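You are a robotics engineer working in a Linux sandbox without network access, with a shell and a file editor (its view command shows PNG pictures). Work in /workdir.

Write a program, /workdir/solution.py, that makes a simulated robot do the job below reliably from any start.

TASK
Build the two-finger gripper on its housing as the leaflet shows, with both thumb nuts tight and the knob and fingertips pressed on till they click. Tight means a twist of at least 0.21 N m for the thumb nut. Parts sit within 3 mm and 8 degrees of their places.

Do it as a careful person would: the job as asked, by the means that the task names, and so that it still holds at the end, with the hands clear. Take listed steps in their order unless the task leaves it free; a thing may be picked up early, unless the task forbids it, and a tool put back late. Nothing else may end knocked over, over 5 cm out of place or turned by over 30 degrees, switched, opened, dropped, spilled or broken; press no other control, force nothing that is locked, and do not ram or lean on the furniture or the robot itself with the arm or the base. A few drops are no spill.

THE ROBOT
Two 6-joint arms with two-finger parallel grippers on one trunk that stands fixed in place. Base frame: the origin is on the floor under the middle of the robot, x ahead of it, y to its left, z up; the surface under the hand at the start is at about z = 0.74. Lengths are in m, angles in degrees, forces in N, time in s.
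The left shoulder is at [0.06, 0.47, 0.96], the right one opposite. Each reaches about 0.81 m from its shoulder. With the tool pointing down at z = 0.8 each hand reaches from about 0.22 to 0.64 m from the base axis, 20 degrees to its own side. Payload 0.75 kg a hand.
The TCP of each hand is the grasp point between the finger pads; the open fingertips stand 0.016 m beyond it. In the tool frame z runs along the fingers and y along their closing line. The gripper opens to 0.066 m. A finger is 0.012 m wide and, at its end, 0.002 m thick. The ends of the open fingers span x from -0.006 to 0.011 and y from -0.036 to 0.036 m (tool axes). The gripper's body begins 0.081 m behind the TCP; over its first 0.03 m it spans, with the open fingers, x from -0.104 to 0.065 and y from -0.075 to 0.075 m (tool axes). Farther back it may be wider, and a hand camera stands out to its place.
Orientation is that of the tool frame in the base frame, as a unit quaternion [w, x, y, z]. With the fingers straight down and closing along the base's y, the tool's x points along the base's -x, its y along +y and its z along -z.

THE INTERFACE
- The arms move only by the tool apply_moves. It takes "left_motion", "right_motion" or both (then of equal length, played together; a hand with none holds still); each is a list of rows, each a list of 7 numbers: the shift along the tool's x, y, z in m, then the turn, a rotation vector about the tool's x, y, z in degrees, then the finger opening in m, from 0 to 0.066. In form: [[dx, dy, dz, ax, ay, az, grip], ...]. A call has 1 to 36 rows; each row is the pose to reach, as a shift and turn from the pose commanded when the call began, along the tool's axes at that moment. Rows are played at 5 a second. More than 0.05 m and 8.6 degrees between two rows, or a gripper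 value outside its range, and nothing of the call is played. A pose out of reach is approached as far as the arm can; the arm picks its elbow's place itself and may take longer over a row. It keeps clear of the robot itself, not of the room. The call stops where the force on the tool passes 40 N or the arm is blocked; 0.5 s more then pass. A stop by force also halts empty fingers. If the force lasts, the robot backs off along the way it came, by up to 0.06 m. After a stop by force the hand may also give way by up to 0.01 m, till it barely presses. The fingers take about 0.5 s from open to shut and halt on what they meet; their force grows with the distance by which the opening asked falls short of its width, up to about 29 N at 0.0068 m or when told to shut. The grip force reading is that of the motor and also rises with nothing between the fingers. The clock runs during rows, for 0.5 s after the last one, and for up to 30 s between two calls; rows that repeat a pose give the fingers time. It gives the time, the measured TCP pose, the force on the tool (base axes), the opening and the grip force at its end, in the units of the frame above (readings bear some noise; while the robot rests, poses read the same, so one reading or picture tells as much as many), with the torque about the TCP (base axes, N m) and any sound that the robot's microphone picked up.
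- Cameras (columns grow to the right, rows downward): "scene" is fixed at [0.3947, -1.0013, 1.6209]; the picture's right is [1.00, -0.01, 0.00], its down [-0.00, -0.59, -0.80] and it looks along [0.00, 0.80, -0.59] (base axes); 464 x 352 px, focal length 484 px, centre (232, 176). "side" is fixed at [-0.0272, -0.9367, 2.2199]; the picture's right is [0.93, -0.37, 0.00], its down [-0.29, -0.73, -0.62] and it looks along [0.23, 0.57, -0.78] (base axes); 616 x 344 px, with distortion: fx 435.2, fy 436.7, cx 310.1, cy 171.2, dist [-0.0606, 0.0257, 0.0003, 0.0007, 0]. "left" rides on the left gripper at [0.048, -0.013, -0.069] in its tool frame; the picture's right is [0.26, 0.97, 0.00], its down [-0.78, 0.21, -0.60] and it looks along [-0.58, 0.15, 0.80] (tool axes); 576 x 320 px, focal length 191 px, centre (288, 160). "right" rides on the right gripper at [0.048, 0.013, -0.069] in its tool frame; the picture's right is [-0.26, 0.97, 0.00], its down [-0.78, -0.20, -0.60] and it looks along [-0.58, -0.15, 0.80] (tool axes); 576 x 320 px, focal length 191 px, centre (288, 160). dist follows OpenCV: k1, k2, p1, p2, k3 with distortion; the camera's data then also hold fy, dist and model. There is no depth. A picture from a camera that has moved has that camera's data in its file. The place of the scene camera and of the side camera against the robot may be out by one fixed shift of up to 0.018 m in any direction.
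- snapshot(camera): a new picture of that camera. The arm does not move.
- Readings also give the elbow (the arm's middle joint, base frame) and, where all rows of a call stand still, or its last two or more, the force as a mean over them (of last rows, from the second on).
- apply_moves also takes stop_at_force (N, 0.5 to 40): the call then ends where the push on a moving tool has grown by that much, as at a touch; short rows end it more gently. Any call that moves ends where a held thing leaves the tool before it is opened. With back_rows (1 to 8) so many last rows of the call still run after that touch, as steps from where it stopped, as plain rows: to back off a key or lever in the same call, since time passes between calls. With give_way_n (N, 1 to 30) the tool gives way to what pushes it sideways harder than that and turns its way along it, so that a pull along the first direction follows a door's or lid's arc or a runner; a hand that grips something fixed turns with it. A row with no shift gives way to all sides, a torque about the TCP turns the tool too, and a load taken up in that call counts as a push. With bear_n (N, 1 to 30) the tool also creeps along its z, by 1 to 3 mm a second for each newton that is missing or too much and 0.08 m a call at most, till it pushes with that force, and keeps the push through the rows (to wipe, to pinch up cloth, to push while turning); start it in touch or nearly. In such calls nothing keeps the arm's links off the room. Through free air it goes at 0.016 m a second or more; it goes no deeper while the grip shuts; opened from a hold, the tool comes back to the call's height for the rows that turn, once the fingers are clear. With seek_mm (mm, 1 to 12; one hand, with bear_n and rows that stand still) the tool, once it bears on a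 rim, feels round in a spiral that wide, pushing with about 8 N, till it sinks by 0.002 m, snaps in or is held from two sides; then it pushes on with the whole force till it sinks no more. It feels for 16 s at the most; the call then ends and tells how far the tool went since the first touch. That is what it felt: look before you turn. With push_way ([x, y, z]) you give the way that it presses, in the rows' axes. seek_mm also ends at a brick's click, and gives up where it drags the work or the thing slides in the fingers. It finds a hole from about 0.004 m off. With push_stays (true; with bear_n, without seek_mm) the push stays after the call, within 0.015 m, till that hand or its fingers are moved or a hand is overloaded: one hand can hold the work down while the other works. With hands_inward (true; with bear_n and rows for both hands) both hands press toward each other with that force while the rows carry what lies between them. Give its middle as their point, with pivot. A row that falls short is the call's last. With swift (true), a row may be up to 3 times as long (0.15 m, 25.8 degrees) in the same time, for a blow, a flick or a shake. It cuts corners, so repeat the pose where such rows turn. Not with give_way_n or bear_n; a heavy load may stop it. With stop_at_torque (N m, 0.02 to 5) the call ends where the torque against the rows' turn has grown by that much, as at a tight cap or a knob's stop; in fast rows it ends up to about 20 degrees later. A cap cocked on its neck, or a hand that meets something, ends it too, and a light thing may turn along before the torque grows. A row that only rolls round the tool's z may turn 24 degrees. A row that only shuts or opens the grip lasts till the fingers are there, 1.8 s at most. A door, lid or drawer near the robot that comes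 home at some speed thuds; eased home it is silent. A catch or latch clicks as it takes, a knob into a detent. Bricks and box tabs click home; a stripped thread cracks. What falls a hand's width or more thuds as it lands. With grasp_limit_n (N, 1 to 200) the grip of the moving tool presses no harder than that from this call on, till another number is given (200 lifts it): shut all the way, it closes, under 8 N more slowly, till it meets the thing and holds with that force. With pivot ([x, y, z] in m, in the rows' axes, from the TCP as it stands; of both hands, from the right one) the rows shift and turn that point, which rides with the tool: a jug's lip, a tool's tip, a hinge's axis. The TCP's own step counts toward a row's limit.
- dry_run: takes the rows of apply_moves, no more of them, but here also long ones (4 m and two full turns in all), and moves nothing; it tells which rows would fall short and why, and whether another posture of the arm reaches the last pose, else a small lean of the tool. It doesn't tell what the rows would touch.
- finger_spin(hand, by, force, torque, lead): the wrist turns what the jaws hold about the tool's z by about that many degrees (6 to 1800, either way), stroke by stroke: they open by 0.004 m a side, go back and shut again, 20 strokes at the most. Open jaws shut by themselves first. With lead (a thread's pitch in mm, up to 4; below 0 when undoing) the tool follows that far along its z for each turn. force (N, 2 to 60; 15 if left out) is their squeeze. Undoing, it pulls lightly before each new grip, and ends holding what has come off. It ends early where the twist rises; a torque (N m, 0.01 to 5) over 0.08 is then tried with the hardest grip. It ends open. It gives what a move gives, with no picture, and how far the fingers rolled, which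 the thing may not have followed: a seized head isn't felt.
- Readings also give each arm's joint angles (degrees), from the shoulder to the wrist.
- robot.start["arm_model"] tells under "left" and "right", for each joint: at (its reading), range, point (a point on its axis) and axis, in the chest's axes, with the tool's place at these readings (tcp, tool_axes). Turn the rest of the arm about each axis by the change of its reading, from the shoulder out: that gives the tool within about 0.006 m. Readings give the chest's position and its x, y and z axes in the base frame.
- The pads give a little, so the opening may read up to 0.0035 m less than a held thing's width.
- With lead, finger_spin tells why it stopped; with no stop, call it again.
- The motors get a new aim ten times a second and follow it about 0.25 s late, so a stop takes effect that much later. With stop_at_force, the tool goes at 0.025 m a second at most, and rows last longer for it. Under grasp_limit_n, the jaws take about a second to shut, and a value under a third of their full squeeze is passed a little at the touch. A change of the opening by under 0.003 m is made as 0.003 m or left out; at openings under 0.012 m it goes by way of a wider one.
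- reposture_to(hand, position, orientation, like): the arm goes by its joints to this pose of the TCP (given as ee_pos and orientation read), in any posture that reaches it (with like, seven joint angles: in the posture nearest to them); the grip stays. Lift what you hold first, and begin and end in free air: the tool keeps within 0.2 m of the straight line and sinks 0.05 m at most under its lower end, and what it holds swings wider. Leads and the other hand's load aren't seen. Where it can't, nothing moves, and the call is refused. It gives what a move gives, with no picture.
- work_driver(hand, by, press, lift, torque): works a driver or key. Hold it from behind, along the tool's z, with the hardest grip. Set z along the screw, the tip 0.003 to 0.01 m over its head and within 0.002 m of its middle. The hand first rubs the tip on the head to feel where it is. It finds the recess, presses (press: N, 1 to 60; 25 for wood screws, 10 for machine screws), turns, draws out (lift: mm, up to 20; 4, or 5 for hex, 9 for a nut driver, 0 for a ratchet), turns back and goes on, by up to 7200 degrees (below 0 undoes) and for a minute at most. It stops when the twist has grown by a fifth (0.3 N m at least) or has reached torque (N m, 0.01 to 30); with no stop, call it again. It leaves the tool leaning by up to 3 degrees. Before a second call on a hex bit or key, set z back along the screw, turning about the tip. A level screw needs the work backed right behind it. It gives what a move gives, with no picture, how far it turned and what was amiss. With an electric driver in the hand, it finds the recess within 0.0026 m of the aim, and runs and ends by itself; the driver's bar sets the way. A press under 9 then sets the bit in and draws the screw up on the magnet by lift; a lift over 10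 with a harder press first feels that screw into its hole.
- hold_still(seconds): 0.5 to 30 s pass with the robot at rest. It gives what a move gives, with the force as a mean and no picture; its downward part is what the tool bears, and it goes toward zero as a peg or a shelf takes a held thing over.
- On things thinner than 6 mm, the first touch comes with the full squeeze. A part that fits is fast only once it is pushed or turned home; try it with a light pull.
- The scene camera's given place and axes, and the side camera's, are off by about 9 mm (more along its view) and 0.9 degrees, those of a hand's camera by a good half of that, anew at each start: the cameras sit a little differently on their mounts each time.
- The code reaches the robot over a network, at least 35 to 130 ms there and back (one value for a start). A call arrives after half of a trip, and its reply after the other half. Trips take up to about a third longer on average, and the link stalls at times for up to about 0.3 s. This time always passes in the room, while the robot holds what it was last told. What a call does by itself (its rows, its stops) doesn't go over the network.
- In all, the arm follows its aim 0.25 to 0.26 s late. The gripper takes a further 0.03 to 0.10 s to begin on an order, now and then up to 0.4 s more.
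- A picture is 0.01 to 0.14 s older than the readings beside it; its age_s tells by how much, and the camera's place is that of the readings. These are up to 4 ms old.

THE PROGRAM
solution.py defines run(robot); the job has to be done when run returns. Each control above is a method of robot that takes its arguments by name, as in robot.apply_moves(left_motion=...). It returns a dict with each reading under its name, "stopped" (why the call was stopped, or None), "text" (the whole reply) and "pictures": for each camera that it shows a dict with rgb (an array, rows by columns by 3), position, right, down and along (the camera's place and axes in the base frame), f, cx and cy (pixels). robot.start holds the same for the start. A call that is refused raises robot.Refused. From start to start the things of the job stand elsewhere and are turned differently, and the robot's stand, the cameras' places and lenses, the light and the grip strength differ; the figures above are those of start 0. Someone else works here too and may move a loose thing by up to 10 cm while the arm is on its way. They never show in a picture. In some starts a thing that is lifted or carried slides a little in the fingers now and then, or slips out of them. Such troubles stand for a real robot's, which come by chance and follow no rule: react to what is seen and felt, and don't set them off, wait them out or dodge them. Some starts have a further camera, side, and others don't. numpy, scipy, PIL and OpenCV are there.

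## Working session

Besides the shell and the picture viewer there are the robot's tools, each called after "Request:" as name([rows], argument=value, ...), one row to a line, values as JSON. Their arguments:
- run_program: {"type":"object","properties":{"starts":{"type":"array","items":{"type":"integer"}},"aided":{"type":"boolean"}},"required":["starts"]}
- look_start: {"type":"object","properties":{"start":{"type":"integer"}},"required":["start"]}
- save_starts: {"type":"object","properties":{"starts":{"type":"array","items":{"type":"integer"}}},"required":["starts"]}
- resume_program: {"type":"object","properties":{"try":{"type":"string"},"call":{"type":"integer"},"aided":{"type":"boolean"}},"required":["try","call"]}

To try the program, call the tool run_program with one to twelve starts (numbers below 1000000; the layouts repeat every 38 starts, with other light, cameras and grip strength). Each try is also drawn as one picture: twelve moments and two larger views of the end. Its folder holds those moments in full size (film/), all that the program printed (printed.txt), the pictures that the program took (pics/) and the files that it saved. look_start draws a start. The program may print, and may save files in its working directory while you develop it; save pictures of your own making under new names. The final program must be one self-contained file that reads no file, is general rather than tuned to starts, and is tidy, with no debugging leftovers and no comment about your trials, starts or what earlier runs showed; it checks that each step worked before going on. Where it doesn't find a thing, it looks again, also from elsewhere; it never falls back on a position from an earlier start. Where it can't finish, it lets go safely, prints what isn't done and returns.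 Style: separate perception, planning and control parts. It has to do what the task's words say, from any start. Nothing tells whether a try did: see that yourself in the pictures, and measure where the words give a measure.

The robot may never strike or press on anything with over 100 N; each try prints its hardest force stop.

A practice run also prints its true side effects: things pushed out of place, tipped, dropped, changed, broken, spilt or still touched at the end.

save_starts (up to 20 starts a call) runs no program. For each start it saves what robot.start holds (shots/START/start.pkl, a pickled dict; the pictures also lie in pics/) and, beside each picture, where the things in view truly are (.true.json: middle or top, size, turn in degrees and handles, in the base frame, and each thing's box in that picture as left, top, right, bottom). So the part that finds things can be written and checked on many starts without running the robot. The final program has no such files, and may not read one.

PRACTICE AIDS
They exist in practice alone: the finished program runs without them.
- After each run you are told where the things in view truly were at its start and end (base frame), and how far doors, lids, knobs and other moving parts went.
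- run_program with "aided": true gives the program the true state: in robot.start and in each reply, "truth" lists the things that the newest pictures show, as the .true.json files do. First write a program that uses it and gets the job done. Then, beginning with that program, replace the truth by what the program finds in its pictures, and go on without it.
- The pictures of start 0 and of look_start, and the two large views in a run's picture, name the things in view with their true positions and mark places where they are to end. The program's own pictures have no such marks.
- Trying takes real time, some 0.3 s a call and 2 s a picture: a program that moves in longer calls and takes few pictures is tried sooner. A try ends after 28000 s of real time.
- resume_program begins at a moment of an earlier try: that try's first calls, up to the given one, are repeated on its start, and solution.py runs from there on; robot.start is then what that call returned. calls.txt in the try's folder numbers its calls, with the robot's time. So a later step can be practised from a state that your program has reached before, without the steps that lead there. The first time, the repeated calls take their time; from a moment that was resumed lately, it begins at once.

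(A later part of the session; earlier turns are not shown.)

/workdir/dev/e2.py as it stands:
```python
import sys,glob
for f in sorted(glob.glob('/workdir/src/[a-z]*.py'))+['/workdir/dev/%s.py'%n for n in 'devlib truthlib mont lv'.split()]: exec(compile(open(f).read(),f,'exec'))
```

```bash
cd /workdir; cat dev/t_slide.py; cat dev/rp.py; cat dev/rs.py; cat dev/sum.py; cat dev/lg.sh; cat dev/pv2.py; grep -n "SLID\|SANK" runs/027_*/log.txt | cut -c1-130
```

```text
exec(open('/workdir/dev/rp.py').read())
from collections import defaultdict
rng=np.random.default_rng(0); R=defaultdict(list); N=[]; note=lambda *a:N.append(a[0])
for s in range(6):
    L=loadlog('026_start%d'%s); ref=None
    for i,l in enumerate(L):
        h=[(k,T) for k,T,h in l['things'] if h]
        if not h: ref=None; continue
        if not l['tag'].startswith(('take','confirm/fit')) or s==5 and i>107: continue
        if ref is None: ref=inverse(l['tool'])@h[0][1]; n=0
        n+=1
        if n>2: continue
        sc,v=scene_of(l); t=[t for t in sc.things if isinstance(t.parent,Arm)][0]; t.local=ref; st=sc.state(); down=-v.tool[2,:3]*[1,0,1]
        row=[]
        for d,sw in ((0,0),(rng.uniform(1.5,4),0),(rng.uniform(-2,6),rng.uniform(5,20)*rng.choice([-1,1]))):
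            sc.restore(st); t.local=twisted(ref,np.r_[-d*MM*down,0,np.radians(sw),0],PAD); N.clear(); t0=time.time(); sc.track(v,t); q=sc.observe(v,[t])[t].quality
            if N and not d: print(s,i,t.kind.name,N)
            e=twist_between(ref,t.local,ref[:3,3]); row+=[bool(N),q,np.linalg.norm(e[:3]-down*(e[:3]@down))*1e3,abs(e[:3]@down)*1e3,time.time()-t0]
        R[t.kind.name].append(row)
for k,r in R.items():
    r=np.array(r); print('%-13s %2d'%(k,len(r)),' | '.join('n%2d q%.2f lat %.1f %.1f z %.1f %.1f t%.1f'%(r[:,j].sum(),r[:,j+1].min(),np.median(r[:,j+2]),r[:,j+2].max(),np.median(r[:,j+3]),r[:,j+3].max(),r[:,j+4].mean()) for j in (0,5,10)))
exec(open('/workdir/dev/e4.py').read())
class FA(Arm):
    def __init__(s,l):
        s.side=l['side']; s.q=l['q']; s.offsets=np.zeros(6); s.flex=np.zeros(6); s.read_pose=l['tool']; s.mount=inverse(l['tool'])@l['T']; s.opening=l['g']
def scene_of(l,flex=1.0,loose=0.5):
    arm=FA(l); sc=Scene([arm]); sc.P=np.diag(np.r_[np.radians(np.full(6,.05)),Scene.JOINT_FLEX*flex,spread(.15,.05)]**2); H=None
    for k,T,h in l['things']:
        t=sc.add(KN[k])
        if h: sc.put(t,arm,inverse(l['tool'])@T,spread([.3,.2,.3],.5))
        elif k=='housing': H=t; sc.put(t,None,T,spread([.3,.3,.05],[.02,.02,.1]))
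        elif T[2,3]>TABLE+.026 and k!='washer' or T[2,3]>TABLE+.05: sc.put(t,H,inverse(H.pose())@T,spread(.2,.3))
        else: sc.put(t,None,T,spread([loose,loose,.05],[.02,.02,loose]))
    return sc,View(dict(l['pic'],rgb=cv2.imdecode(l['jpg'],1)),arm)
exec(open('/workdir/dev/e4.py').read())
def replay_views(run,tags=('survey/build',),upto=None):
    r=FakeRobot(); r.start=pickle.load(open('/workdir/runs/%s/start.pkl'%run,'rb')); cell=Cell(r); V=[]
    with open('/workdir/runs/%s/log.pks'%run,'rb') as f:
        while True:
            l=pickle.load(f)
            if l['tag'] not in tags: break
            a=cell.arms[l['side']]; a.read(l['reply']); V.append(View(dict(l['pic'],rgb=cv2.imdecode(l['jpg'],1)),a))
    return cell,V
import sys,re,glob
for d in sorted(glob.glob('runs/%s_start*'%sys.argv[1]),key=lambda d:int(d.split('start')[1])):
    T=open(d+'/log.txt').read(); print('==',d[5:],re.findall(r'END.*',T))
    for blk in re.split(r'\nCHECKPOINT ',T)[1:]:
        ev=[]
        for l in blk.split('\n'):
            w=l.split()
            if l.startswith(('INSTALL','MOVE')): ev.append(re.sub(r' w .*','',l).replace('INSTALL ','').replace(' lean ','').replace('left','L').replace('right','R'))
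            elif l.startswith('  SLID'): x=[float(v) for v in re.findall(r'-?\d+\.?\d*',l)]; ev.append('SLID(%.2f>%.2f %.1f,%.1f,%.0f)'%(x[0],x[1],x[2],x[4],x[6]))
            elif l.startswith('  SEEK'): ev.append('seek')
            elif l.startswith('  DOWN'): x=[float(v) for v in re.findall(r'-?\d+\.?\d*',l)]; ev.append('D%.1f'%x[2])
            elif l.startswith('SETBACK'): ev.append('!'+l[8:].replace('the ','')[:28])
            elif l.startswith('  tighten'): ev.append('T'+w[1])
            elif 'left the tool' in l: ev.append('LEFT')
            elif 'thud' in l: ev.append('THUD')
            elif l.startswith('  SEATED'):
                q=max(float(v) for v in l.split(']')[1].split())
                if q<0.45: ev.append('q%.2f'%q)
        ev=[e for k,e in enumerate(ev) if k==0 or e!=ev[k-1]]
        odd=any(e.startswith(tuple(sys.argv[2].split(','))) for e in ev) if len(sys.argv)>2 else any(e.startswith(('SLID','!','LEFT','THUD','MOVE','seek','q')) for e in ev)
        if odd: print(' ',blk.split()[0],' '.join(ev)[:330])
#!/bin/bash
# lg.sh run start fromCheckpoint [lines] [width]
sed -n "/^CHECKPOINT $3 /,\$p" runs/$1_start$2/log.txt | grep -v -E '^  (in hand|closed|entry|File|  )' | head -${4:-40} | cut -c1-${5:-200}
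# pv2.py "[(run,idx),...]" cols S roi over
exec(open('/workdir/dev/e2.py').read())
a=sys.argv; items=eval(a[1]); cols=int(a[2]); S=float(a[3]); roi=eval(a[4]); over=eval(a[5]) if len(a)>5 else True
ims=[];lab=[];C={}
for r,i in items:
    if r not in C: C[r]=loadlog(r)
    for o in ([over] if over!=2 else [False,True]): ims.append(show(C[r][i],S,roi,o)); lab.append('%s %d %s'%(r,i,C[r][i]['tag']))
mont(ims,cols,labels=lab)
runs/027_start10/log.txt:14:  SLID 0.57 0.79 [ 0.05 -0.03 -0.08 -0.03 14.56 -0.05]
runs/027_start10/log.txt:19:  SLID 0.62 0.74 [-0.4   0.01  1.15 -0.06 -9.15 -0.33]
runs/027_start10/log.txt:40:  SLID 0.52 0.79 [-0.2  -0.04  0.11 -0.02 15.45  0.02]
runs/027_start10/log.txt:59:  SLID 0.63 0.78 [-0.09 -0.03  0.46 -0.08 19.38 -0.  ]
runs/027_start10/log.txt:64:  SLID 0.57 0.78 [  0.23   0.02  -0.1   -0.13 -16.73  -0.17]
runs/027_start10/log.txt:75:  SLID 0.68 0.80 [-0.73  0.04 -0.98  0.04  2.66  0.07]
runs/027_start10/log.txt:79:  SANK 2.8
runs/027_start11/log.txt:11:  SANK 2.8
runs/027_start11/log.txt:15:  SANK -1.7
runs/027_start11/log.txt:31:  SANK -2.1
runs/027_start11/log.txt:213:  SANK 2.2
runs/027_start11/log.txt:218:  SLID 0.64 0.74 [-0.19 -0.03 -0.53 -0.01  2.9  -0.  ]
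runs/027_start11/log.txt:294:  SANK 1.4
runs/027_start11/log.txt:372:  SANK 4.0
runs/027_start11/log.txt:504:  SANK 2.2
runs/027_start12/log.txt:12:  SLID 0.62 0.79 [-0.62  0.26 -1.69  0.18  6.81 -0.07]
runs/027_start12/log.txt:25:  SANK 2.1
runs/027_start12/log.txt:112:  SANK 3.8
runs/027_start12/log.txt:181:  SANK 1.9
runs/027_start12/log.txt:200:  SANK -1.4
runs/027_start12/log.txt:237:  SANK -1.9
runs/027_start12/log.txt:275:  SANK 1.3
runs/027_start12/log.txt:287:  SANK 2.8
runs/027_start12/log.txt:359:  SANK -1.6
runs/027_start12/log.txt:380:  SANK 3.3
runs/027_start12/log.txt:390:  SANK 3.0
runs/027_start12/log.txt:462:  SANK -1.7
runs/027_start12/log.txt:491:  SANK -1.6
runs/027_start12/log.txt:583:  SANK -1.4
runs/027_start12/log.txt:703:  SANK 1.3
runs/027_start12/log.txt:722:  SANK -1.2
runs/027_start12/log.txt:770:  SANK 2.5
runs/027_start12/log.txt:824:  SANK -1.3
runs/027_start13/log.txt:18:  SLID 0.62 0.76 [-0.42 -0.02  2.32  0.03  7.79 -0.01]
runs/027_start13/log.txt:28:  SANK -2.0
runs/027_start13/log.txt:34:  SANK 2.0
runs/027_start13/log.txt:37:  SANK -2.0
runs/027_start13/log.txt:43:  SANK 2.3
runs/027_start13/log.txt:83:  SANK 1.4
runs/027_start13/log.txt:232:  SANK 1.4
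runs/027_start14/log.txt:14:  SANK 4.7
runs/027_start14/log.txt:86:  SLID 0.00 0.60 [ -0.18  -0.02  -0.2   -0.03 -26.85   0.01]
runs/027_start14/log.txt:89:  SLID 0.40 0.63 [-4.06 -0.11 -3.17  0.07  1.87  0.05]
runs/027_start14/log.txt:99:  SANK 1.6
runs/027_start14/log.txt:108:  SLID 0.54 0.66 [ -0.47   0.05   0.69   0.13 -26.72   0.02]
runs/027_start14/log.txt:123:  SANK 1.5
runs/027_start14/log.txt:197:  SANK 2.0
runs/027_start15/log.txt:19:  SLID 0.60 0.78 [-0.37 -0.06  1.84 -0.05 19.56  0.05]
runs/027_start15/log.txt:42:  SLID 0.60 0.72 [-0.28  0.03 -0.24  0.02 13.76 -0.  ]
runs/027_start15/log.txt:49:  SANK -2.3
runs/027_start15/log.txt:50:  SLID 0.64 0.74 [-0.67 -0.   -0.31  0.02 12.46  0.  ]
runs/027_start15/log.txt:172:  SANK -2.1
runs/027_start15/log.txt:221:  SANK -1.6
runs/027_start16/log.txt:22:  SLID 0.63 0.76 [-0.07 -0.08  1.2  -0.03  8.01 -0.01]
runs/027_start16/log.txt:25:  SANK -1.2
runs/027_start16/log.txt:37:  SANK 1.3
runs/027_start16/log.txt:40:  SANK -1.7
runs/027_start16/log.txt:46:  SANK 2.1
runs/027_start16/log.txt:133:  SANK 2.6
runs/027_start16/log.txt:219:  SANK -3.1
runs/027_start16/log.txt:220:  SLID 0.53 0.64 [-0.89  0.02 -0.88  0.18 36.24 -0.08]
runs/027_start17/log.txt:83:  SANK 3.9
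runs/027_start17/log.txt:88:  SANK 2.3
runs/027_start17/log.txt:105:  SANK 1.5
runs/027_start17/log.txt:177:  SANK -1.5
runs/027_start6/log.txt:18:  SLID 0.65 0.76 [-0.16 -0.06  2.3  -0.03  8.49  0.12]
runs/027_start6/log.txt:21:  SANK -1.8
runs/027_start6/log.txt:41:  SANK 1.5
runs/027_start6/log.txt:42:  SLID 0.62 0.73 [ -1.27   0.02   2.93   0.09 -15.66  -0.5 ]
runs/027_start6/log.txt:45:  SLID 0.63 0.73 [-0.61 -0.06 -2.11  0.12 13.03  0.06]
runs/027_start6/log.txt:86:  SANK 1.4
runs/027_start6/log.txt:146:  SANK -1.4
runs/027_start6/log.txt:457:  SANK 1.4
runs/027_start7/log.txt:32:  SANK 2.4
runs/027_start7/log.txt:57:  SANK 1.3
runs/027_start7/log.txt:113:  SLID 0.00 0.75 [ -0.03   0.06  -0.29  -0.39 -12.66   0.16]
runs/027_start7/log.txt:123:  SANK -1.4
runs/027_start8/log.txt:12:  SLID 0.65 0.77 [-0.18 -0.07  2.12 -0.    7.92 -0.09]
runs/027_start8/log.txt:15:  SLID 0.55 0.71 [-0.24  0.14 -0.5  -0.27 -8.13  0.03]
runs/027_start8/log.txt:19:  SANK 2.1
runs/027_start8/log.txt:29:  SANK -3.1
runs/027_start8/log.txt:40:  SANK 2.1
runs/027_start8/log.txt:94:  SANK 1.3
runs/027_start8/log.txt:124:  SANK 2.9
runs/027_start8/log.txt:140:  SANK 3.9
runs/027_start9/log.txt:15:  SLID 0.62 0.76 [-0.16 -0.02  1.99  0.02  8.52 -0.02]
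runs/027_start9/log.txt:18:  SANK -2.3
runs/027_start9/log.txt:54:  SLID 0.61 0.73 [-1.65 -0.09  2.19 -0.   -3.62 -0.5 ]
runs/027_start9/log.txt:83:  SANK 1.3
runs/027_start9/log.txt:110:  SANK -3.1
```

```bash
cd /workdir; sed -n 1,85p runs/027_start10/log.txt | cut -c1-170; sed -n 10,55p runs/027_start15/log.txt | cut -c1-170
```

```text
  find pinion 31 e0.30 c0.57 [ 403.72 -219.  ] 3 e0.23 c0.27 [457.4  342.76]
  again pinion 39 e0.36 c0.62 [ 405.8  -219.24] 3 e0.25 c0.24 [457.96 337.56]
CHECKPOINT 0 call 56
INSTALL driver board left lean 15 cant 0 0 w 0.04 cost 6.0 t 31
  see #26 [-0.82 -0.06  1.08] housing 0.81
  see #27 [-0.24 -0.24  0.1 ] housing 0.81
  closed 38.7 33.0 [-0.88 -0.8   0.83 -0.41 -0.11 -0.  ]
  see #28 [ 0.01  0.02 -0.19] housing 0.81 driver b 0.82
  in hand [ 0.07  0.08  0.03  0.08  0.4  -0.18]
  see #29 [ 1.54  0.69 -0.87] housing 0.81 driver b 0.71
  see #30 [ 0.17 -0.08 -0.  ] housing 0.78 driver b 0.72
  entry [ 0.29 -0.28 -0.24 -0.26 -0.36 -0.11]
  lower 20.1/0(0.2,0.2)-2 17.9/1(0.6,0.2)-3 16.1/1(0.5,0.6)2 .. 7.9/1(0.5,0.3)1 5.6/1(0.4,0.4)2 3.6/1(0.5,0.3)2 0.0/0(0.4,0.3)2 -0.5/2(0.5,0.2)4 -0.7/5(1.2,-0.4)10
  SLID 0.57 0.79 [ 0.05 -0.03 -0.08 -0.03 14.56 -0.05]
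  see #31 [-0.1  -0.01 -0.23] housing 0.74 driver b 0.82
  DOWN [-5.6   3.94  1.97  8.15 11.85  0.2 ]
  see #32 [-0.6  -0.61  0.25] housing 0.75 driver b 0.78
SETBACK the driver board has shifted too far in the fingers
  SLID 0.62 0.74 [-0.4   0.01  1.15 -0.06 -9.15 -0.33]
  see #33 [-0.31 -0.6   0.69] housing 0.76 driver b 0.76
  lower 7.8/1(0.0,-1.4)1 2.5/-2(-0.6,0.3)2 -0.2/-0(-0.4,0.6)3 -0.3/2(0.9,-1.6)6 -0.3/5(1.3,-2.5)11
  see #34 [ 0.17  0.28 -0.34] housing 0.74
INSTALL driver board left lean 15 cant 0 0 w 0.04 cost 7.0 t 136
  see #35 [0.14 0.29 0.17] housing 0.73
  see #36 [-0.14 -0.08  0.09] housing 0.68 thumb nu 0.07
SETBACK something beside the driver board is not where it was
  find thumb nut 60 e0.69 c0.55 [401.6  -71.37]
REFOUND thumb nut False [-60.25   3.77   0.01]
INSTALL driver board left lean 15 cant 0 0 w 0.04 cost 7.0 t 147
  see #41 [0.18 0.01 0.03] housing 0.73
  see #42 [-0.1  -0.   -0.16] housing 0.69
  closed 38.7 33.1 [-0.61  0.89 -0.45  0.07 -0.08 -0.1 ]
  see #43 [ 0.17 -0.02  0.07] housing 0.75 driver b 0.70
  in hand [-0.5  -0.06 -0.06  0.09  0.36 -0.14]
  see #44 [ 0.6   0.63 -0.92] housing 0.82 driver b 0.72
  see #45 [-0.18 -0.36  0.25] housing 0.80 driver b 0.72
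  entry [-0.36  0.48  1.12 -0.11 -0.19  0.06]
  lower 20.1/2(1.2,-0.9)-1 18.8/3(0.9,-1.2)14 18.4/5(0.8,-1.2)11
  SEEK [ 1.17 -0.06 -1.14 -1.11 -1.12  0.44] the left tool went since the first touch: [-0.0008, 0.001, -0.0002]
  SLID 0.52 0.79 [-0.2  -0.04  0.11 -0.02 15.45  0.02]
  see #46 [-0.14 -0.15  0.22] housing 0.74 driver b 0.83
  DOWN [-5.8   4.22  1.78  7.65 11.67  0.45]
  see #47 [ 0.64 -1.6  -0.52] housing 0.75 driver b 0.82
SETBACK the driver board has shifted too far in the fingers
  see #48 [-1.1   1.18  1.04] driver b 0.83
  lower 6.1/0(0.2,0.9)0 4.9/1(1.1,-1.2)2 3.8/3(0.4,-0.9)2 0.8/2(0.4,-0.5)2 0.5/5(0.9,-0.9)3 0.1/7(1.5,-1.5)6
  see #49 [-0.1   0.24 -0.07] 
INSTALL driver board left lean 8 cant 0 0 w 0.04 cost 6.5 t 226
  see #50 [ 0.36 -0.16  0.05] 
  see #51 [-0.26 -0.15  0.08] 
  closed 38.7 33.0 [-0.81  2.21 -1.14 -0.07 -0.16 -0.01]
  see #52 [ 0.1   0.13 -0.13] driver b 0.82
  in hand [-1.   -0.   -0.11  0.02  0.5   0.08]
  see #53 [ 0.75 -0.11 -1.32] housing 0.80 driver b 0.74
  see #54 [-0.17 -0.25 -0.21] housing 0.81 driver b 0.72
  entry [ 0.23 -0.1  -1.16  0.32  0.35 -0.03]
  lower 21.4/1(-0.4,0.4)0 19.9/2(1.2,-1.4)5 18.5/3(0.4,-0.9)10 18.2/5(0.6,-1.0)14
  SEEK [ 0.96 -0.02 -1.43 -0.9  -0.47  0.06] the left tool went since the first touch: [0.0002, 0.0013, -0.0001]
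  SLID 0.63 0.78 [-0.09 -0.03  0.46 -0.08 19.38 -0.  ]
  see #55 [-0.03 -0.02  0.42] housing 0.80 driver b 0.83
  DOWN [-7.14  5.51  3.62 10.25 15.71  0.02]
  see #56 [ 0.04 -0.5   0.17] housing 0.80 driver b 0.72
SETBACK the driver board has shifted too far in the fingers
  SLID 0.57 0.78 [  0.23   0.02  -0.1   -0.13 -16.73  -0.17]
  see #57 [-1.12  0.65  0.62] driver b 0.83
  lower 1.8/1(-0.5,-1.3)2 -0.5/1(-0.5,-0.6)5 -0.5/4(-0.0,-0.9)5
  see #58 [ 0.29  0.1  -0.34] 
INSTALL driver board left lean 8 cant 0 0 w 0.04 cost 8.3 t 288
  see #59 [-0.16 -0.11  0.33] 
  see #60 [ 0.07  0.04 -0.02] 
  closed 38.7 33.0 [-0.51  0.6   0.37  0.16 -0.03  0.11]
  see #61 [-0.09  0.07 -0.1 ] driver b 0.81
  in hand [-0.12  0.07  0.02 -0.04  0.2   0.  ]
  see #62 [ 0.85  0.37 -1.3 ] housing 0.80 driver b 0.75
  SLID 0.68 0.80 [-0.73  0.04 -0.98  0.04  2.66  0.07]
  see #63 [ 0.04 -0.33  0.39] housing 0.80 driver b 0.81
  entry [-0.09  0.39 -0.3   0.06 -0.01  0.07]
  lower 17.6/-2(-0.6,0.4)1 11.3/-4(-0.7,0.7)1 7.1/-2(-0.2,0.7)2 1.4/-3(-0.3,1.0)1 0.5/2(0.1,0.7)5 0.0/4(1.2,0.1)13
  SANK 2.8
  see #64 [-0.1  -0.12  0.16] housing 0.78 driver b 0.77
  DOWN [ 0.75  0.01 -2.63  0.33  0.43  0.01]
  see #65  housing 0.80
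  SEATED driver board [-0.06 -0.02  0.04] 0.68
CHECKPOINT 1 call 253
INSTALL capacitor left lean 0 cant 0 0 w 0.016 cost 0.6 t 316
  see #35 [0.59 0.46 0.87] 
  see #36 [-0.07  0.11  0.5 ] 
  closed 38.9 25.4 [-0.18 -0.45  0.74 -0.14 -0.09 -0.06]
  see #37 [ 0.04 -0.04  0.  ] driver b 0.75
  in hand [ 0.22  0.01  0.1  -0.06  0.33  0.03]
  see #38 [-0.65 -0.79 -1.72] housing 0.79 driver b 0.68
  see #39 [ 0.06  0.28 -0.39] housing 0.79 driver b 0.73
  entry [-0.03  0.01 -0.32 -0.02 -0.07 -0.01]
  lower 20.6/1(0.7,-0.7)1 19.2/2(0.9,0.2)5 15.3/0(0.3,-0.3)2 .. 10.4/1(0.4,-0.1)2 6.2/-0(0.6,-0.6)3 5.0/1(0.3,-0.6)3 1.0/-0(0.3,-0.6)3 -0.6/1(0.3,-0.6)8 -0.6/3(0.4,-0.6)1
  SLID 0.60 0.78 [-0.37 -0.06  1.84 -0.05 19.56  0.05]
  see #40 [0.   0.13 0.15] housing 0.76 driver b 0.82
  DOWN [ 0.4   8.93  3.06 20.   -0.24  0.01]
  see #41 [ 1.16 -0.2   0.43] housing 0.80 driver b 0.80
  entry [-0.15  0.35 -0.54  0.02  0.19 -0.02]
  lower 21.1/1(-0.2,-0.2)2 20.3/3(1.2,-1.4)2 19.7/5(1.3,-1.2)9
    [call 121] the left tool went since the first touch: [-0.0009, 0.0019, -0.0211] stopped in row 2 (left hand): it sank and bears again, or is held from two sides
  SEEK [-0.18  1.04 -1.2  -0.17 -0.12 -0.78] the left tool went since the first touch: [-0.0009, 0.0019, -0.0211] stopped in row 2 (left hand): it sank and bears again, o
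  see #42 [ 0.28  0.27 -0.16] housing 0.78 driver b 0.80
  DOWN [-0.03  1.82 -1.25  0.6  -0.   -0.81]
  see #43  housing 0.78
  SEATED driver board [-0.04  0.1  -2.13] 0.74
CHECKPOINT 1 call 126
INSTALL capacitor left lean 15 cant 0 0 w 0.016 cost 4.3 t 265
  see #44 [-0.84  1.08 -0.53] 
  see #45 [0.09 0.02 0.15] 
  closed 14.4 25.1 [-0.66  0.21  0.36  0.04  0.1   0.01]
  see #46 [-0.32 -0.03  0.13] capacito 0.78
  in hand [-0.36  0.04  0.06  0.15  0.73 -0.02]
  see #47 [-0.27 -1.01  0.05] housing 0.75 capacito 0.75
  see #48 [ 0.43  0.3  -0.11] housing 0.71 capacito 0.75
  entry [-0.32 -0.32  1.2  -0.01 -0.08  0.16]
  lower 19.2/1(0.8,0.6)3 16.7/1(-0.0,0.2)3 14.6/1(0.4,-0.1)1 .. 6.1/0(0.1,-0.3)4 3.7/0(0.2,0.0)1 2.2/1(0.2,-0.2)3 0.4/2(0.6,-0.8)8 0.4/5(0.7,-1.1)6 0.3/7(0.9,-1.4)9
  SLID 0.60 0.72 [-0.28  0.03 -0.24  0.02 13.76 -0.  ]
  see #49 [ 0.3   0.25 -0.06] housing 0.73 capacito 0.74
  DOWN [-2.53  4.8   2.6  11.76  6.86  0.04]
  see #50 [-0.34  0.32  0.  ] housing 0.76 capacito 0.80
  entry [-0.06  0.43 -0.1   0.12  0.31 -0.16]
  lower 19.6/-0(-0.1,0.1)1 19.3/2(0.5,-0.8)12 19.1/4(0.9,-1.7)13
  SEEK [ 0.79 -1.66 -0.96 -1.4  -0.34 -2.32] the left tool went since the first touch: [0.0005, 0.0008, -0.001]
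  SANK -2.3
  SLID 0.64 0.74 [-0.67 -0.   -0.31  0.02 12.46  0.  ]
  see #51 [0.38 0.22 0.34] housing 0.74 capacito 0.78
  DOWN [-1.07  3.35  0.87  9.22  5.51 -2.26]
  see #52 [ 0.08  0.55 -0.48] housing 0.75 capacito 0.82
  entry [-0.13  0.25  0.15 -0.54 -0.12  0.03]
  lower 20.1/1(-0.1,-0.4)3 18.1/1(-0.3,0.9)3 17.8/3(-0.3,0.5)6 17.8/6(-0.5,0.4)8
```

```bash
cd /workdir; python3 dev/pv2.py "[('027_start10',30),('027_start10',31),('027_start10',32),('027_start10',33),('027_start15',48),('027_start15',49),('027_start15',50)]" 4 3 "(210,70,370,230)" 2 && echo ok
```

```text
ok
```

View /workdir/v/m.png

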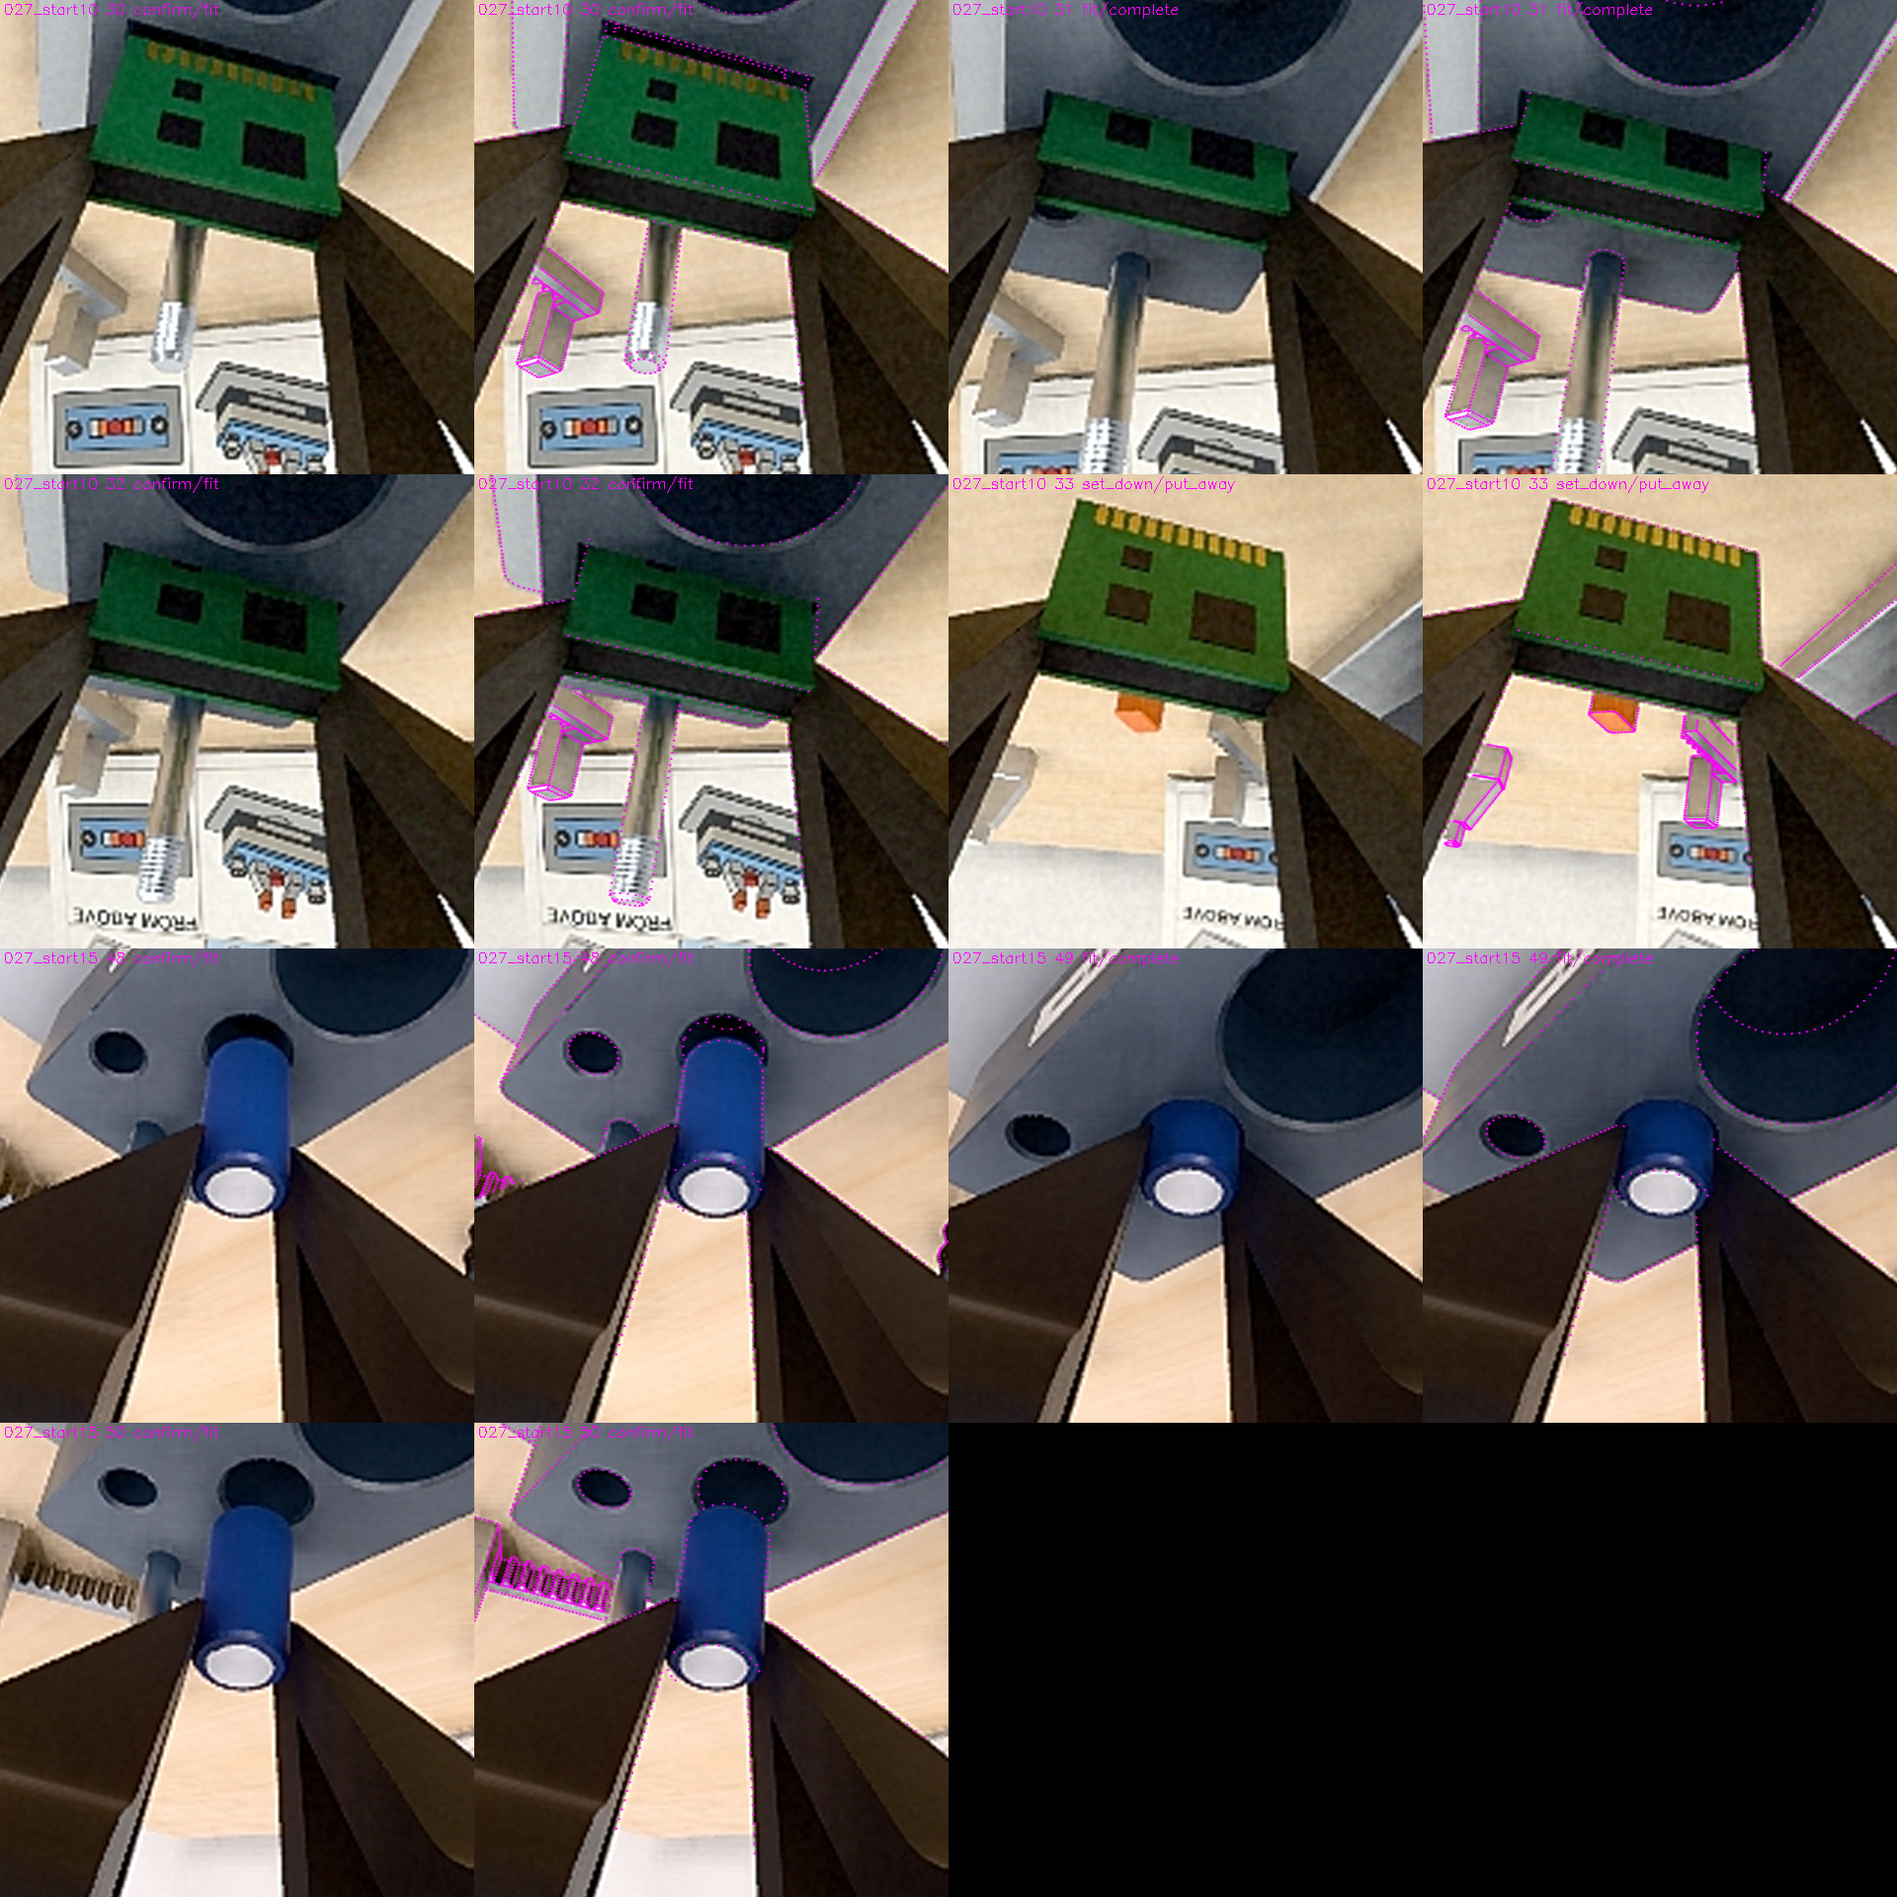

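```bash
cd /workdir; dev/lg.sh 027 9 3 45 170; echo; dev/lg.sh 027 17 5 30 170; echo;  dev/lg.sh 027 16 11 30 220
```

```text
CHECKPOINT 3 call 279
INSTALL dowel pin left lean 8 cant 0 0 w 0.01 cost 1.7 t 360
  see #68 [-0.51  0.15  0.46] housing 0.71
  see #69 [ 0.04 -0.15 -0.58] housing 0.70
  SANK -3.1
  see #70 [-0.15 -0.03  0.4 ] housing 0.66 dowel pi 0.77
  see #71 [ 0.59  0.02 -0.4 ] housing 0.74 dowel pi 0.75
  see #72 [-0.14  0.27  0.15] housing 0.74 dowel pi 0.75
  lower 13.5/2(0.5,-0.4)-1 13.3/4(0.5,-0.5)8
  SEEK [ 0.57 -1.24  2.59 -0.16 -0.2  -0.13] the left tool went since the first touch: [0.0001, -0.0002, -0.0105] stopped in row 2 (left hand): it sank and bears again, o
  see #73 [-0.04  0.31  0.27] housing 0.71 dowel pi 0.75
  DOWN [ 0.36 -0.89  2.67  0.06  0.17 -0.09]
  see #74  housing 0.74
  SEATED dowel pin [-0.12  0.05  0.06] 0.68
CHECKPOINT 4 call 310
MOVE dowel pin right lean 0 cant 0 0 w 0.01 cost 0.5 t 106
  see #75 [-0.35  0.53  0.7 ] housing 0.72
  see #76 [-0.25 -0.09  0.  ] housing 0.72
  see #77 [ 0.   -0.01 -0.01] housing 0.64 dowel pi 0.77
  see #78 [-0.66 -0.15  1.09] dowel pi 0.82
  lower 1.2/0(0.6,0.0)2 0.3/2(0.7,0.9)6 0.1/4(0.9,1.2)10
  see #79 [0.12 0.09 0.49] 
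INSTALL dowel pin left lean 8 cant 0 0 w 0.01 cost 4.0 t 397
  see #80 [-0.39 -0.25  0.3 ] 
  see #81 [ 0.02  0.12 -0.08] 
  see #82 [-0.07  0.01  0.09] dowel pi 0.80
  see #83 [ 0.65  0.03 -0.35] housing 0.76 dowel pi 0.79
  see #84 [-0.2  -0.12 -0.19] housing 0.73 dowel pi 0.82
  lower 12.1/1(-0.2,-0.4)3 10.7/2(0.5,-0.9)2 7.5/1(0.6,-0.1)2 5.2/1(0.3,-0.4)2 2.7/1(0.4,-0.1)2 -0.4/1(0.4,-0.3)3 -0.5/3(0.9,-0.5)3 -1.8/4(1.5,-1.0)13
  see #85 [-0.3  -0.32  0.1 ] housing 0.70
  DOWN [ 1.19 -1.08 -1.71 -0.3  -0.32  0.03]
  see #86  housing 0.72
  SEATED dowel pin [ 0. -0.  0.] -1.00 -1.00 0.09 0.06
  see #89  housing 0.74
  SEATED dowel pin [ 0.03 -0.03  0.11] 0.69
  see #90  housing 0.79
  SEATED dowel pin [-0.01  0.15 -0.42] 0.75
CHECKPOINT 5 call 370
MOVE thumb nut right lean 36 cant 0 0 w 0.027 cost 10.8 t 424
  see #91 [ 0.52 -0.46 -2.1 ] housing 0.79
  see #92 [ 0.08 -0.05 -0.04] 
  see #93 [0.36 0.09 0.85] housing 0.79 thumb nu 0.76
  see #94 [-0.1   0.43 -0.77] thumb nu 0.74
  lower 1.8/0(-0.1,1.0)2 -0.4/0(0.6,-0.2)2 -0.8/2(1.5,1.1)7 -0.9/5(1.6,1.3)9
  see #95 [ 0.1  -0.03  0.42] 

CHECKPOINT 5 call 584
INSTALL rack guide left lean 0 cant 0 0 w 0.056 cost 1.1 t 1452
  see #233 [-0.05  0.37  0.18] housing 0.80
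  see #234 [0.12 0.1  0.15] housing 0.79
  see #235 [ 0.09 -0.1   0.22] housing 0.80 rack gui 0.78
  see #236 [-0.3  -0.41 -0.57] rack gui 0.77
  see #237 [0.06 0.03 0.18] rack gui 0.78
  lower 50.7/2(-0.4,-0.2)-3 48.6/2(0.1,-0.3)-0 48.3/4(0.5,-0.7)4 47.1/6(0.3,-0.4)7
  SEEK [ 0.17 -0.52 -1.19  0.82  1.11 -0.28] the left tool went since the first touch: [0.0003, -0.0001, -0.0019]
  SANK -1.5
  see #238 [ 0.15  0.15 -0.02] housing 0.72 rack gui 0.75 thumb nu 0.13 thumb nu 0.03
  DOWN [ 0.43 -0.29  0.22  0.63  0.9  -0.28]
  see #239  housing 0.59 thumb nu 0.14 thumb nu 0.06
  SEATED rack guide [-0.06 -0.05 16.93] 0.50 0.68 0.68 0.68 0.68 0.68 0.36 0.33 0.21 0.20 0.13
SETBACK the rack guide is not all the way in
  find thumb nut 39 e0.46 c0.64 [571.14 -20.08]
  find thumb nut 74 e0.76 c0.70 [513.54 -44.08]
REFOUND thumb nut False [60.07 27.26  0.  ]
REFOUND thumb nut False [-60.12 -26.65  -0.  ]
INSTALL rack guide left lean 0 cant 0 0 w 0.056 cost 0.2 t 1512
  see #244 [-0.24 -0.35  0.76] housing 0.75
  see #245 [ 0.14  0.32 -0.61] housing 0.56 thumb nu 0.04 thumb nu 0.10
SETBACK the rack guide is not where it was
  find rack guide 0 e0.18 c-0.15 [430.47 268.44] -1 e0.17 c-0.14 [431.84  87.55]
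  find thumb nut 13 e0.56 c0.41 [599.52  13.88] 4 e0.46 c-0.15 [387.52 106.84]
  find thumb nut 13 e0.56 c0.41 [599.52  13.88] 4 e0.46 c-0.15 [387.52 106.84]
  again rack guide 0 e0.18 c-0.15 [430.47 268.44] -1 e0.17 c-0.14 [431.84  87.55]
  again rack guide 12 e0.46 c0.01 [491.59 178.44] -2 e0.12 c-0.06 [419.19  81.67]
  again rack guide -7 e0.09 c-0.03 [413.77  69.37] -29 e0.06 c-0.67 [527.53 270.06]
  again thumb nut 22 e0.57 c0.40 [598.88  14.28]

CHECKPOINT 11 call 534
INSTALL knob right lean 22 cant 0 0 w 0.022 cost 5.5 t 638
  see #114 [-1.   -0.56 -1.42] housing 0.76
  see #115 [-0.28  0.08 -0.33] housing 0.79
  see #116 [ 0.11 -0.3   0.3 ] housing 0.77 knob 0.78
  see #117 [0.72 0.43 0.8 ] housing 0.75 knob 0.77
  see #118 [ 0.01 -0.19  0.01] housing 0.79 knob 0.80
  lower 6.4/-0(1.1,1.0)-1 6.3/2(1.2,1.3)-0 7.0/6(2.1,3.0)3 .. 3.2/12(4.4,4.0)12 1.8/13(4.7,4.4)12 1.5/15(5.0,4.6)15 1.6/18(5.2,4.9)16 1.5/20(5.3,4.9)13 1.5/23(5.5,5.1)12
  SANK -3.1
  SLID 0.53 0.64 [-0.89  0.02 -0.88  0.18 36.24 -0.08]
  see #119 [0.32 0.12 0.23] housing 0.77 knob 0.74
  DOWN [  1.08   1.44   6.21 -26.28  24.91  -0.2 ]
  see #120 [-1.06  1.37  0.7 ] housing 0.78 knob 0.79
SETBACK the knob has shifted too far in the fingers
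SETBACK there is no room to put the knob down
SETBACK there is no room to put the knob down
SETBACK there is no room to put the knob down
SETBACK there is no room to put the knob down
SETBACK there is no room to put the knob down
SETBACK there is no room to put the knob down
SETBACK there is no room to put the knob down
SETBACK there is no room to put the knob down
Traceback (most recent call last):
<run_path>.Setback: there is no room to put the knob down

END 11 real 1923 s, cpu 236 s
```

```bash
cd /workdir; dev/lg.sh 027 12 9 400 170 | grep -E "MOVE|INSTALL|SETBACK|CHECK" | head -30; dev/lg.sh 027 11 11 60 250 | grep -v "see #"; cat dev/e4.py
```

```text
CHECKPOINT 9 call 438
MOVE fingertip right lean 0 cant 0 0 w 0.014 cost 0.1 t 491
MOVE fingertip right lean 0 cant 0 0 w 0.014 cost 0.0 t 515
MOVE fingertip right lean 0 cant 0 0 w 0.014 cost 0.0 t 532
MOVE fingertip right lean 0 cant 0 0 w 0.014 cost 0.0 t 550
MOVE fingertip right lean 0 cant 0 0 w 0.014 cost 0.0 t 568
MOVE fingertip right lean 0 cant 0 0 w 0.014 cost 0.0 t 586
MOVE fingertip right lean 0 cant 0 0 w 0.014 cost 0.0 t 605
MOVE fingertip right lean 0 cant 0 0 w 0.014 cost 0.0 t 624
SETBACK the cover could not be taken to its place
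MOVE fingertip right lean 0 cant 0 0 w 0.014 cost 0.0 t 644
MOVE fingertip right lean 0 cant 0 0 w 0.014 cost 0.0 t 662
MOVE fingertip right lean 0 cant 0 0 w 0.014 cost 0.0 t 680
MOVE fingertip right lean 0 cant 0 0 w 0.014 cost 0.0 t 699
MOVE fingertip right lean 0 cant 0 0 w 0.014 cost 0.0 t 716
MOVE fingertip right lean 0 cant 0 0 w 0.014 cost 0.0 t 737
MOVE fingertip right lean 0 cant 0 0 w 0.014 cost 0.0 t 755
MOVE fingertip right lean 0 cant 0 0 w 0.014 cost 0.0 t 774
SETBACK the cover could not be taken to its place
MOVE fingertip right lean 0 cant 0 0 w 0.014 cost 0.0 t 796
MOVE fingertip right lean 0 cant 0 0 w 0.014 cost 0.0 t 814
MOVE fingertip right lean 0 cant 0 0 w 0.014 cost 0.0 t 831
MOVE fingertip right lean 0 cant 0 0 w 0.014 cost 0.0 t 850
MOVE fingertip right lean 0 cant 0 0 w 0.014 cost 0.0 t 869
MOVE fingertip right lean 0 cant 0 0 w 0.014 cost 0.0 t 889
MOVE fingertip right lean 0 cant 0 0 w 0.014 cost 0.0 t 907
MOVE fingertip right lean 0 cant 0 0 w 0.014 cost 0.0 t 924
SETBACK the cover could not be taken to its place
MOVE fingertip right lean 0 cant 0 0 w 0.014 cost 0.0 t 945
MOVE fingertip right lean 0 cant 0 0 w 0.014 cost 0.0 t 964
CHECKPOINT 11 call 577
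INSTALL knob right lean 43 cant 0 0 w 0.022 cost 15.6 t 649
  lower 6.9/-1(0.7,-0.1)1 6.6/2(0.8,0.2)4 6.5/5(1.0,0.4)5 .. 4.4/12(2.3,2.2)9 1.5/12(2.1,2.1)9 1.3/14(2.3,2.3)11 1.3/17(2.7,2.8)13 1.0/19(3.1,3.0)16 0.8/21(3.4,3.4)17
  DOWN [ 0.49  0.65  1.37  0.12 -0.4   0.  ]
  SEATED knob [0.09 0.25 0.53] 0.80
  lower 9.5/1(1.2,-0.6)3 5.2/-1(0.2,-0.0)2 2.8/0(-0.3,0.2)2 .. 2.5/12(1.7,-2.4)12 2.3/15(2.1,-2.9)14 2.3/17(2.6,-3.5)14 1.9/19(3.3,-3.8)15 1.8/22(3.4,-3.8)14 1.6/24(4.1,-4.4)14
  SEATED knob [ 0.88  0.04 -0.71] 0.82
SETBACK the knob did not click
  lower 8.0/0(-0.2,0.1)0 5.6/0(-0.5,0.1)1 1.6/-1(0.3,-0.9)2 1.3/2(1.5,-2.2)12 1.2/5(0.8,-1.5)12 1.4/7(0.6,-1.3)4 1.3/10(0.6,-1.3)7 1.5/12(2.3,-2.9)13 1.3/15(2.5,-3.2)16heard: snap
  SEATED knob [ 0.99 -0.05  0.34] 0.82
CHECKPOINT 12 call 656
INSTALL washer right lean 15 cant 0 0 w 0.023 cost 2.9 t 692
  lower 13.9/2(-1.5,1.1)0 10.0/1(-0.3,0.9)2 9.5/3(-0.4,0.4)1 6.4/2(0.4,0.6)2 3.4/1(-0.4,0.7)2
  DOWN [-0.4   0.57  3.22  0.22 -0.16 -0.04]
  SEATED washer [-0.05 -0.16  0.06] 0.78
CHECKPOINT 13 call 689
INSTALL washer left lean 15 cant 0 0 w 0.023 cost 3.9 t 737
  lower 12.2/0(0.1,0.3)-0 10.4/1(0.7,-1.0)5 14.1/7(2.1,-1.5)-2 11.3/7(3.1,-1.9)9
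  DOWN [ 0.18 -1.16 11.14  0.12  0.09  0.03]
  lower 13.1/1(0.3,0.4)1 10.9/1(0.4,0.3)1 9.5/2(-0.1,-0.1)3 6.5/2(-0.3,-0.0)3 4.1/2(-0.3,-0.2)1 3.6/4(0.3,-0.7)4
  DOWN [ 0.16  0.24  2.43 -0.09  0.24 -0.1 ]
  SEATED washer [-0.07 -0.01  0.36] 0.82
CHECKPOINT 14 call 735
INSTALL thumb nut right lean 15 cant 0 0 w 0.027 cost 2.4 t 774
  lower 9.0/-2(2.3,0.3)-1 7.8/1(2.9,0.1)-0 8.0/4(2.8,0.8)-0 7.6/6(2.6,1.8)3 6.7/8(4.5,3.8)11
  SANK 1.4
  DOWN [ 1.64  1.31  4.9   0.15 -0.01 -0.1 ]
exec(open('/workdir/dev/e2.py').read())
exec(open('/workdir/dev/hooks.py').read())
TK['fingertip']=FINGERTIP
class FakeRobot: pass
def job_at(run,done):
    return revive(FakeRobot(),[c for c in pickle.load(open('/workdir/runs/%s/check.pkl'%run,'rb')) if c['done']==done][0])
def plan_map(bodies,extra=(),S=1100):
    im=np.full((int(.7*S),int(1.3*S),3),235,np.uint8); px=lambda p:np.c_[(0.65-p[:,1])*S,(0.8-p[:,0])*S].round().astype(np.int32)
    for sh,T in bodies:
        for so in sh.solids: cv2.polylines(im,[cv2.convexHull(px(carry(T,so.corners)))],True,(0,0,0),1)
    for side in SHOULDERS: cv2.circle(im,tuple(px(SHOULDERS[side][None])[0].tolist()),int(.592*S),(0,150,0),1)
    for p in extra:
        for u in px(np.array(p).reshape(-1,3)): cv2.circle(im,tuple(u.tolist()),1,(255,0,0),-1)
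    return im
```

```bash
cd /workdir; ls runs/027_start16 | head -20; sed -n 545,560p runs/027_start16/calls.txt | cut -c1-400; cat dev/devlib.py | head -40; cat dev/e2.py | head -50
```

```text
calls.txt
check.pkl
film
film.png
log.pks
log.txt
pics
printed.txt
solution.py
start.pkl
545 651.7 s snapshot
546 652.9 s apply_moves
547 653.9 s apply_moves
548 653.9 s snapshot
549 655.0 s apply_moves
550 655.8 s apply_moves
551 656.5 s apply_moves
552 657.3 s apply_moves
553 658.1 s apply_moves
554 658.8 s apply_moves
555 659.6 s apply_moves
556 660.3 s apply_moves
557 661.2 s apply_moves
558 661.9 s apply_moves
559 662.7 s apply_moves
560 663.4 s apply_moves
import pickle,os,sys,time,builtins,json
np.set_printoptions(precision=2,suppress=True,linewidth=170)
_f=None
def print(*a,**k):
    global _f
    if _f is None: _f=open('log.txt','w') if os.path.exists('.link') else sys.stdout
    builtins.print(*a,**k,file=_f,flush=True)
def mmdeg(x): return np.r_[x[:3]*1e3,np.degrees(x[3:])]
def overlay(view,bodies,S=2,roi=None,gamma=0.8,col=(255,0,255)):
    im=(255*np.clip(view.rgb/np.percentile(view.rgb,97),0,1)**gamma).astype(np.uint8); h,w=im.shape[:2]
    x0,y0,x1,y1=roi or (0,0,w,h)
    im=cv2.warpAffine(im,np.array([[S,0,-S*x0+(S-1)/2],[0,S,-S*y0+(S-1)/2]],float),(int((x1-x0)*S),int((y1-y0)*S)),flags=cv2.INTER_CUBIC)
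    for k,(sh,T) in enumerate(bodies):
        idx=visible_samples(view,sh,T,bodies[:k]+bodies[k+1:])
        if not len(idx): continue
        uv=(view.project(carry(T,sh.points[idx]))-[x0,y0])*S+(S-1)/2
        if S<3: uv=uv[::2]
        for u in uv: cv2.circle(im,(int(round(u[0]*16)),int(round(u[1]*16))),8 if S<5 else 14,col,-1,cv2.LINE_AA,4)
    return im
import sys,glob
for f in sorted(glob.glob('/workdir/src/[a-z]*.py'))+['/workdir/dev/%s.py'%n for n in 'devlib truthlib mont lv'.split()]: exec(compile(open(f).read(),f,'exec'))
```

```bash
cd /workdir; python3 dev/pv2.py "[('027_start17',238),('027_start17',239),('027_start17',244),('027_start17',245)]" 2 1.6 "(0,0,576,320)" 1 && echo ok
```

```text
ok
```

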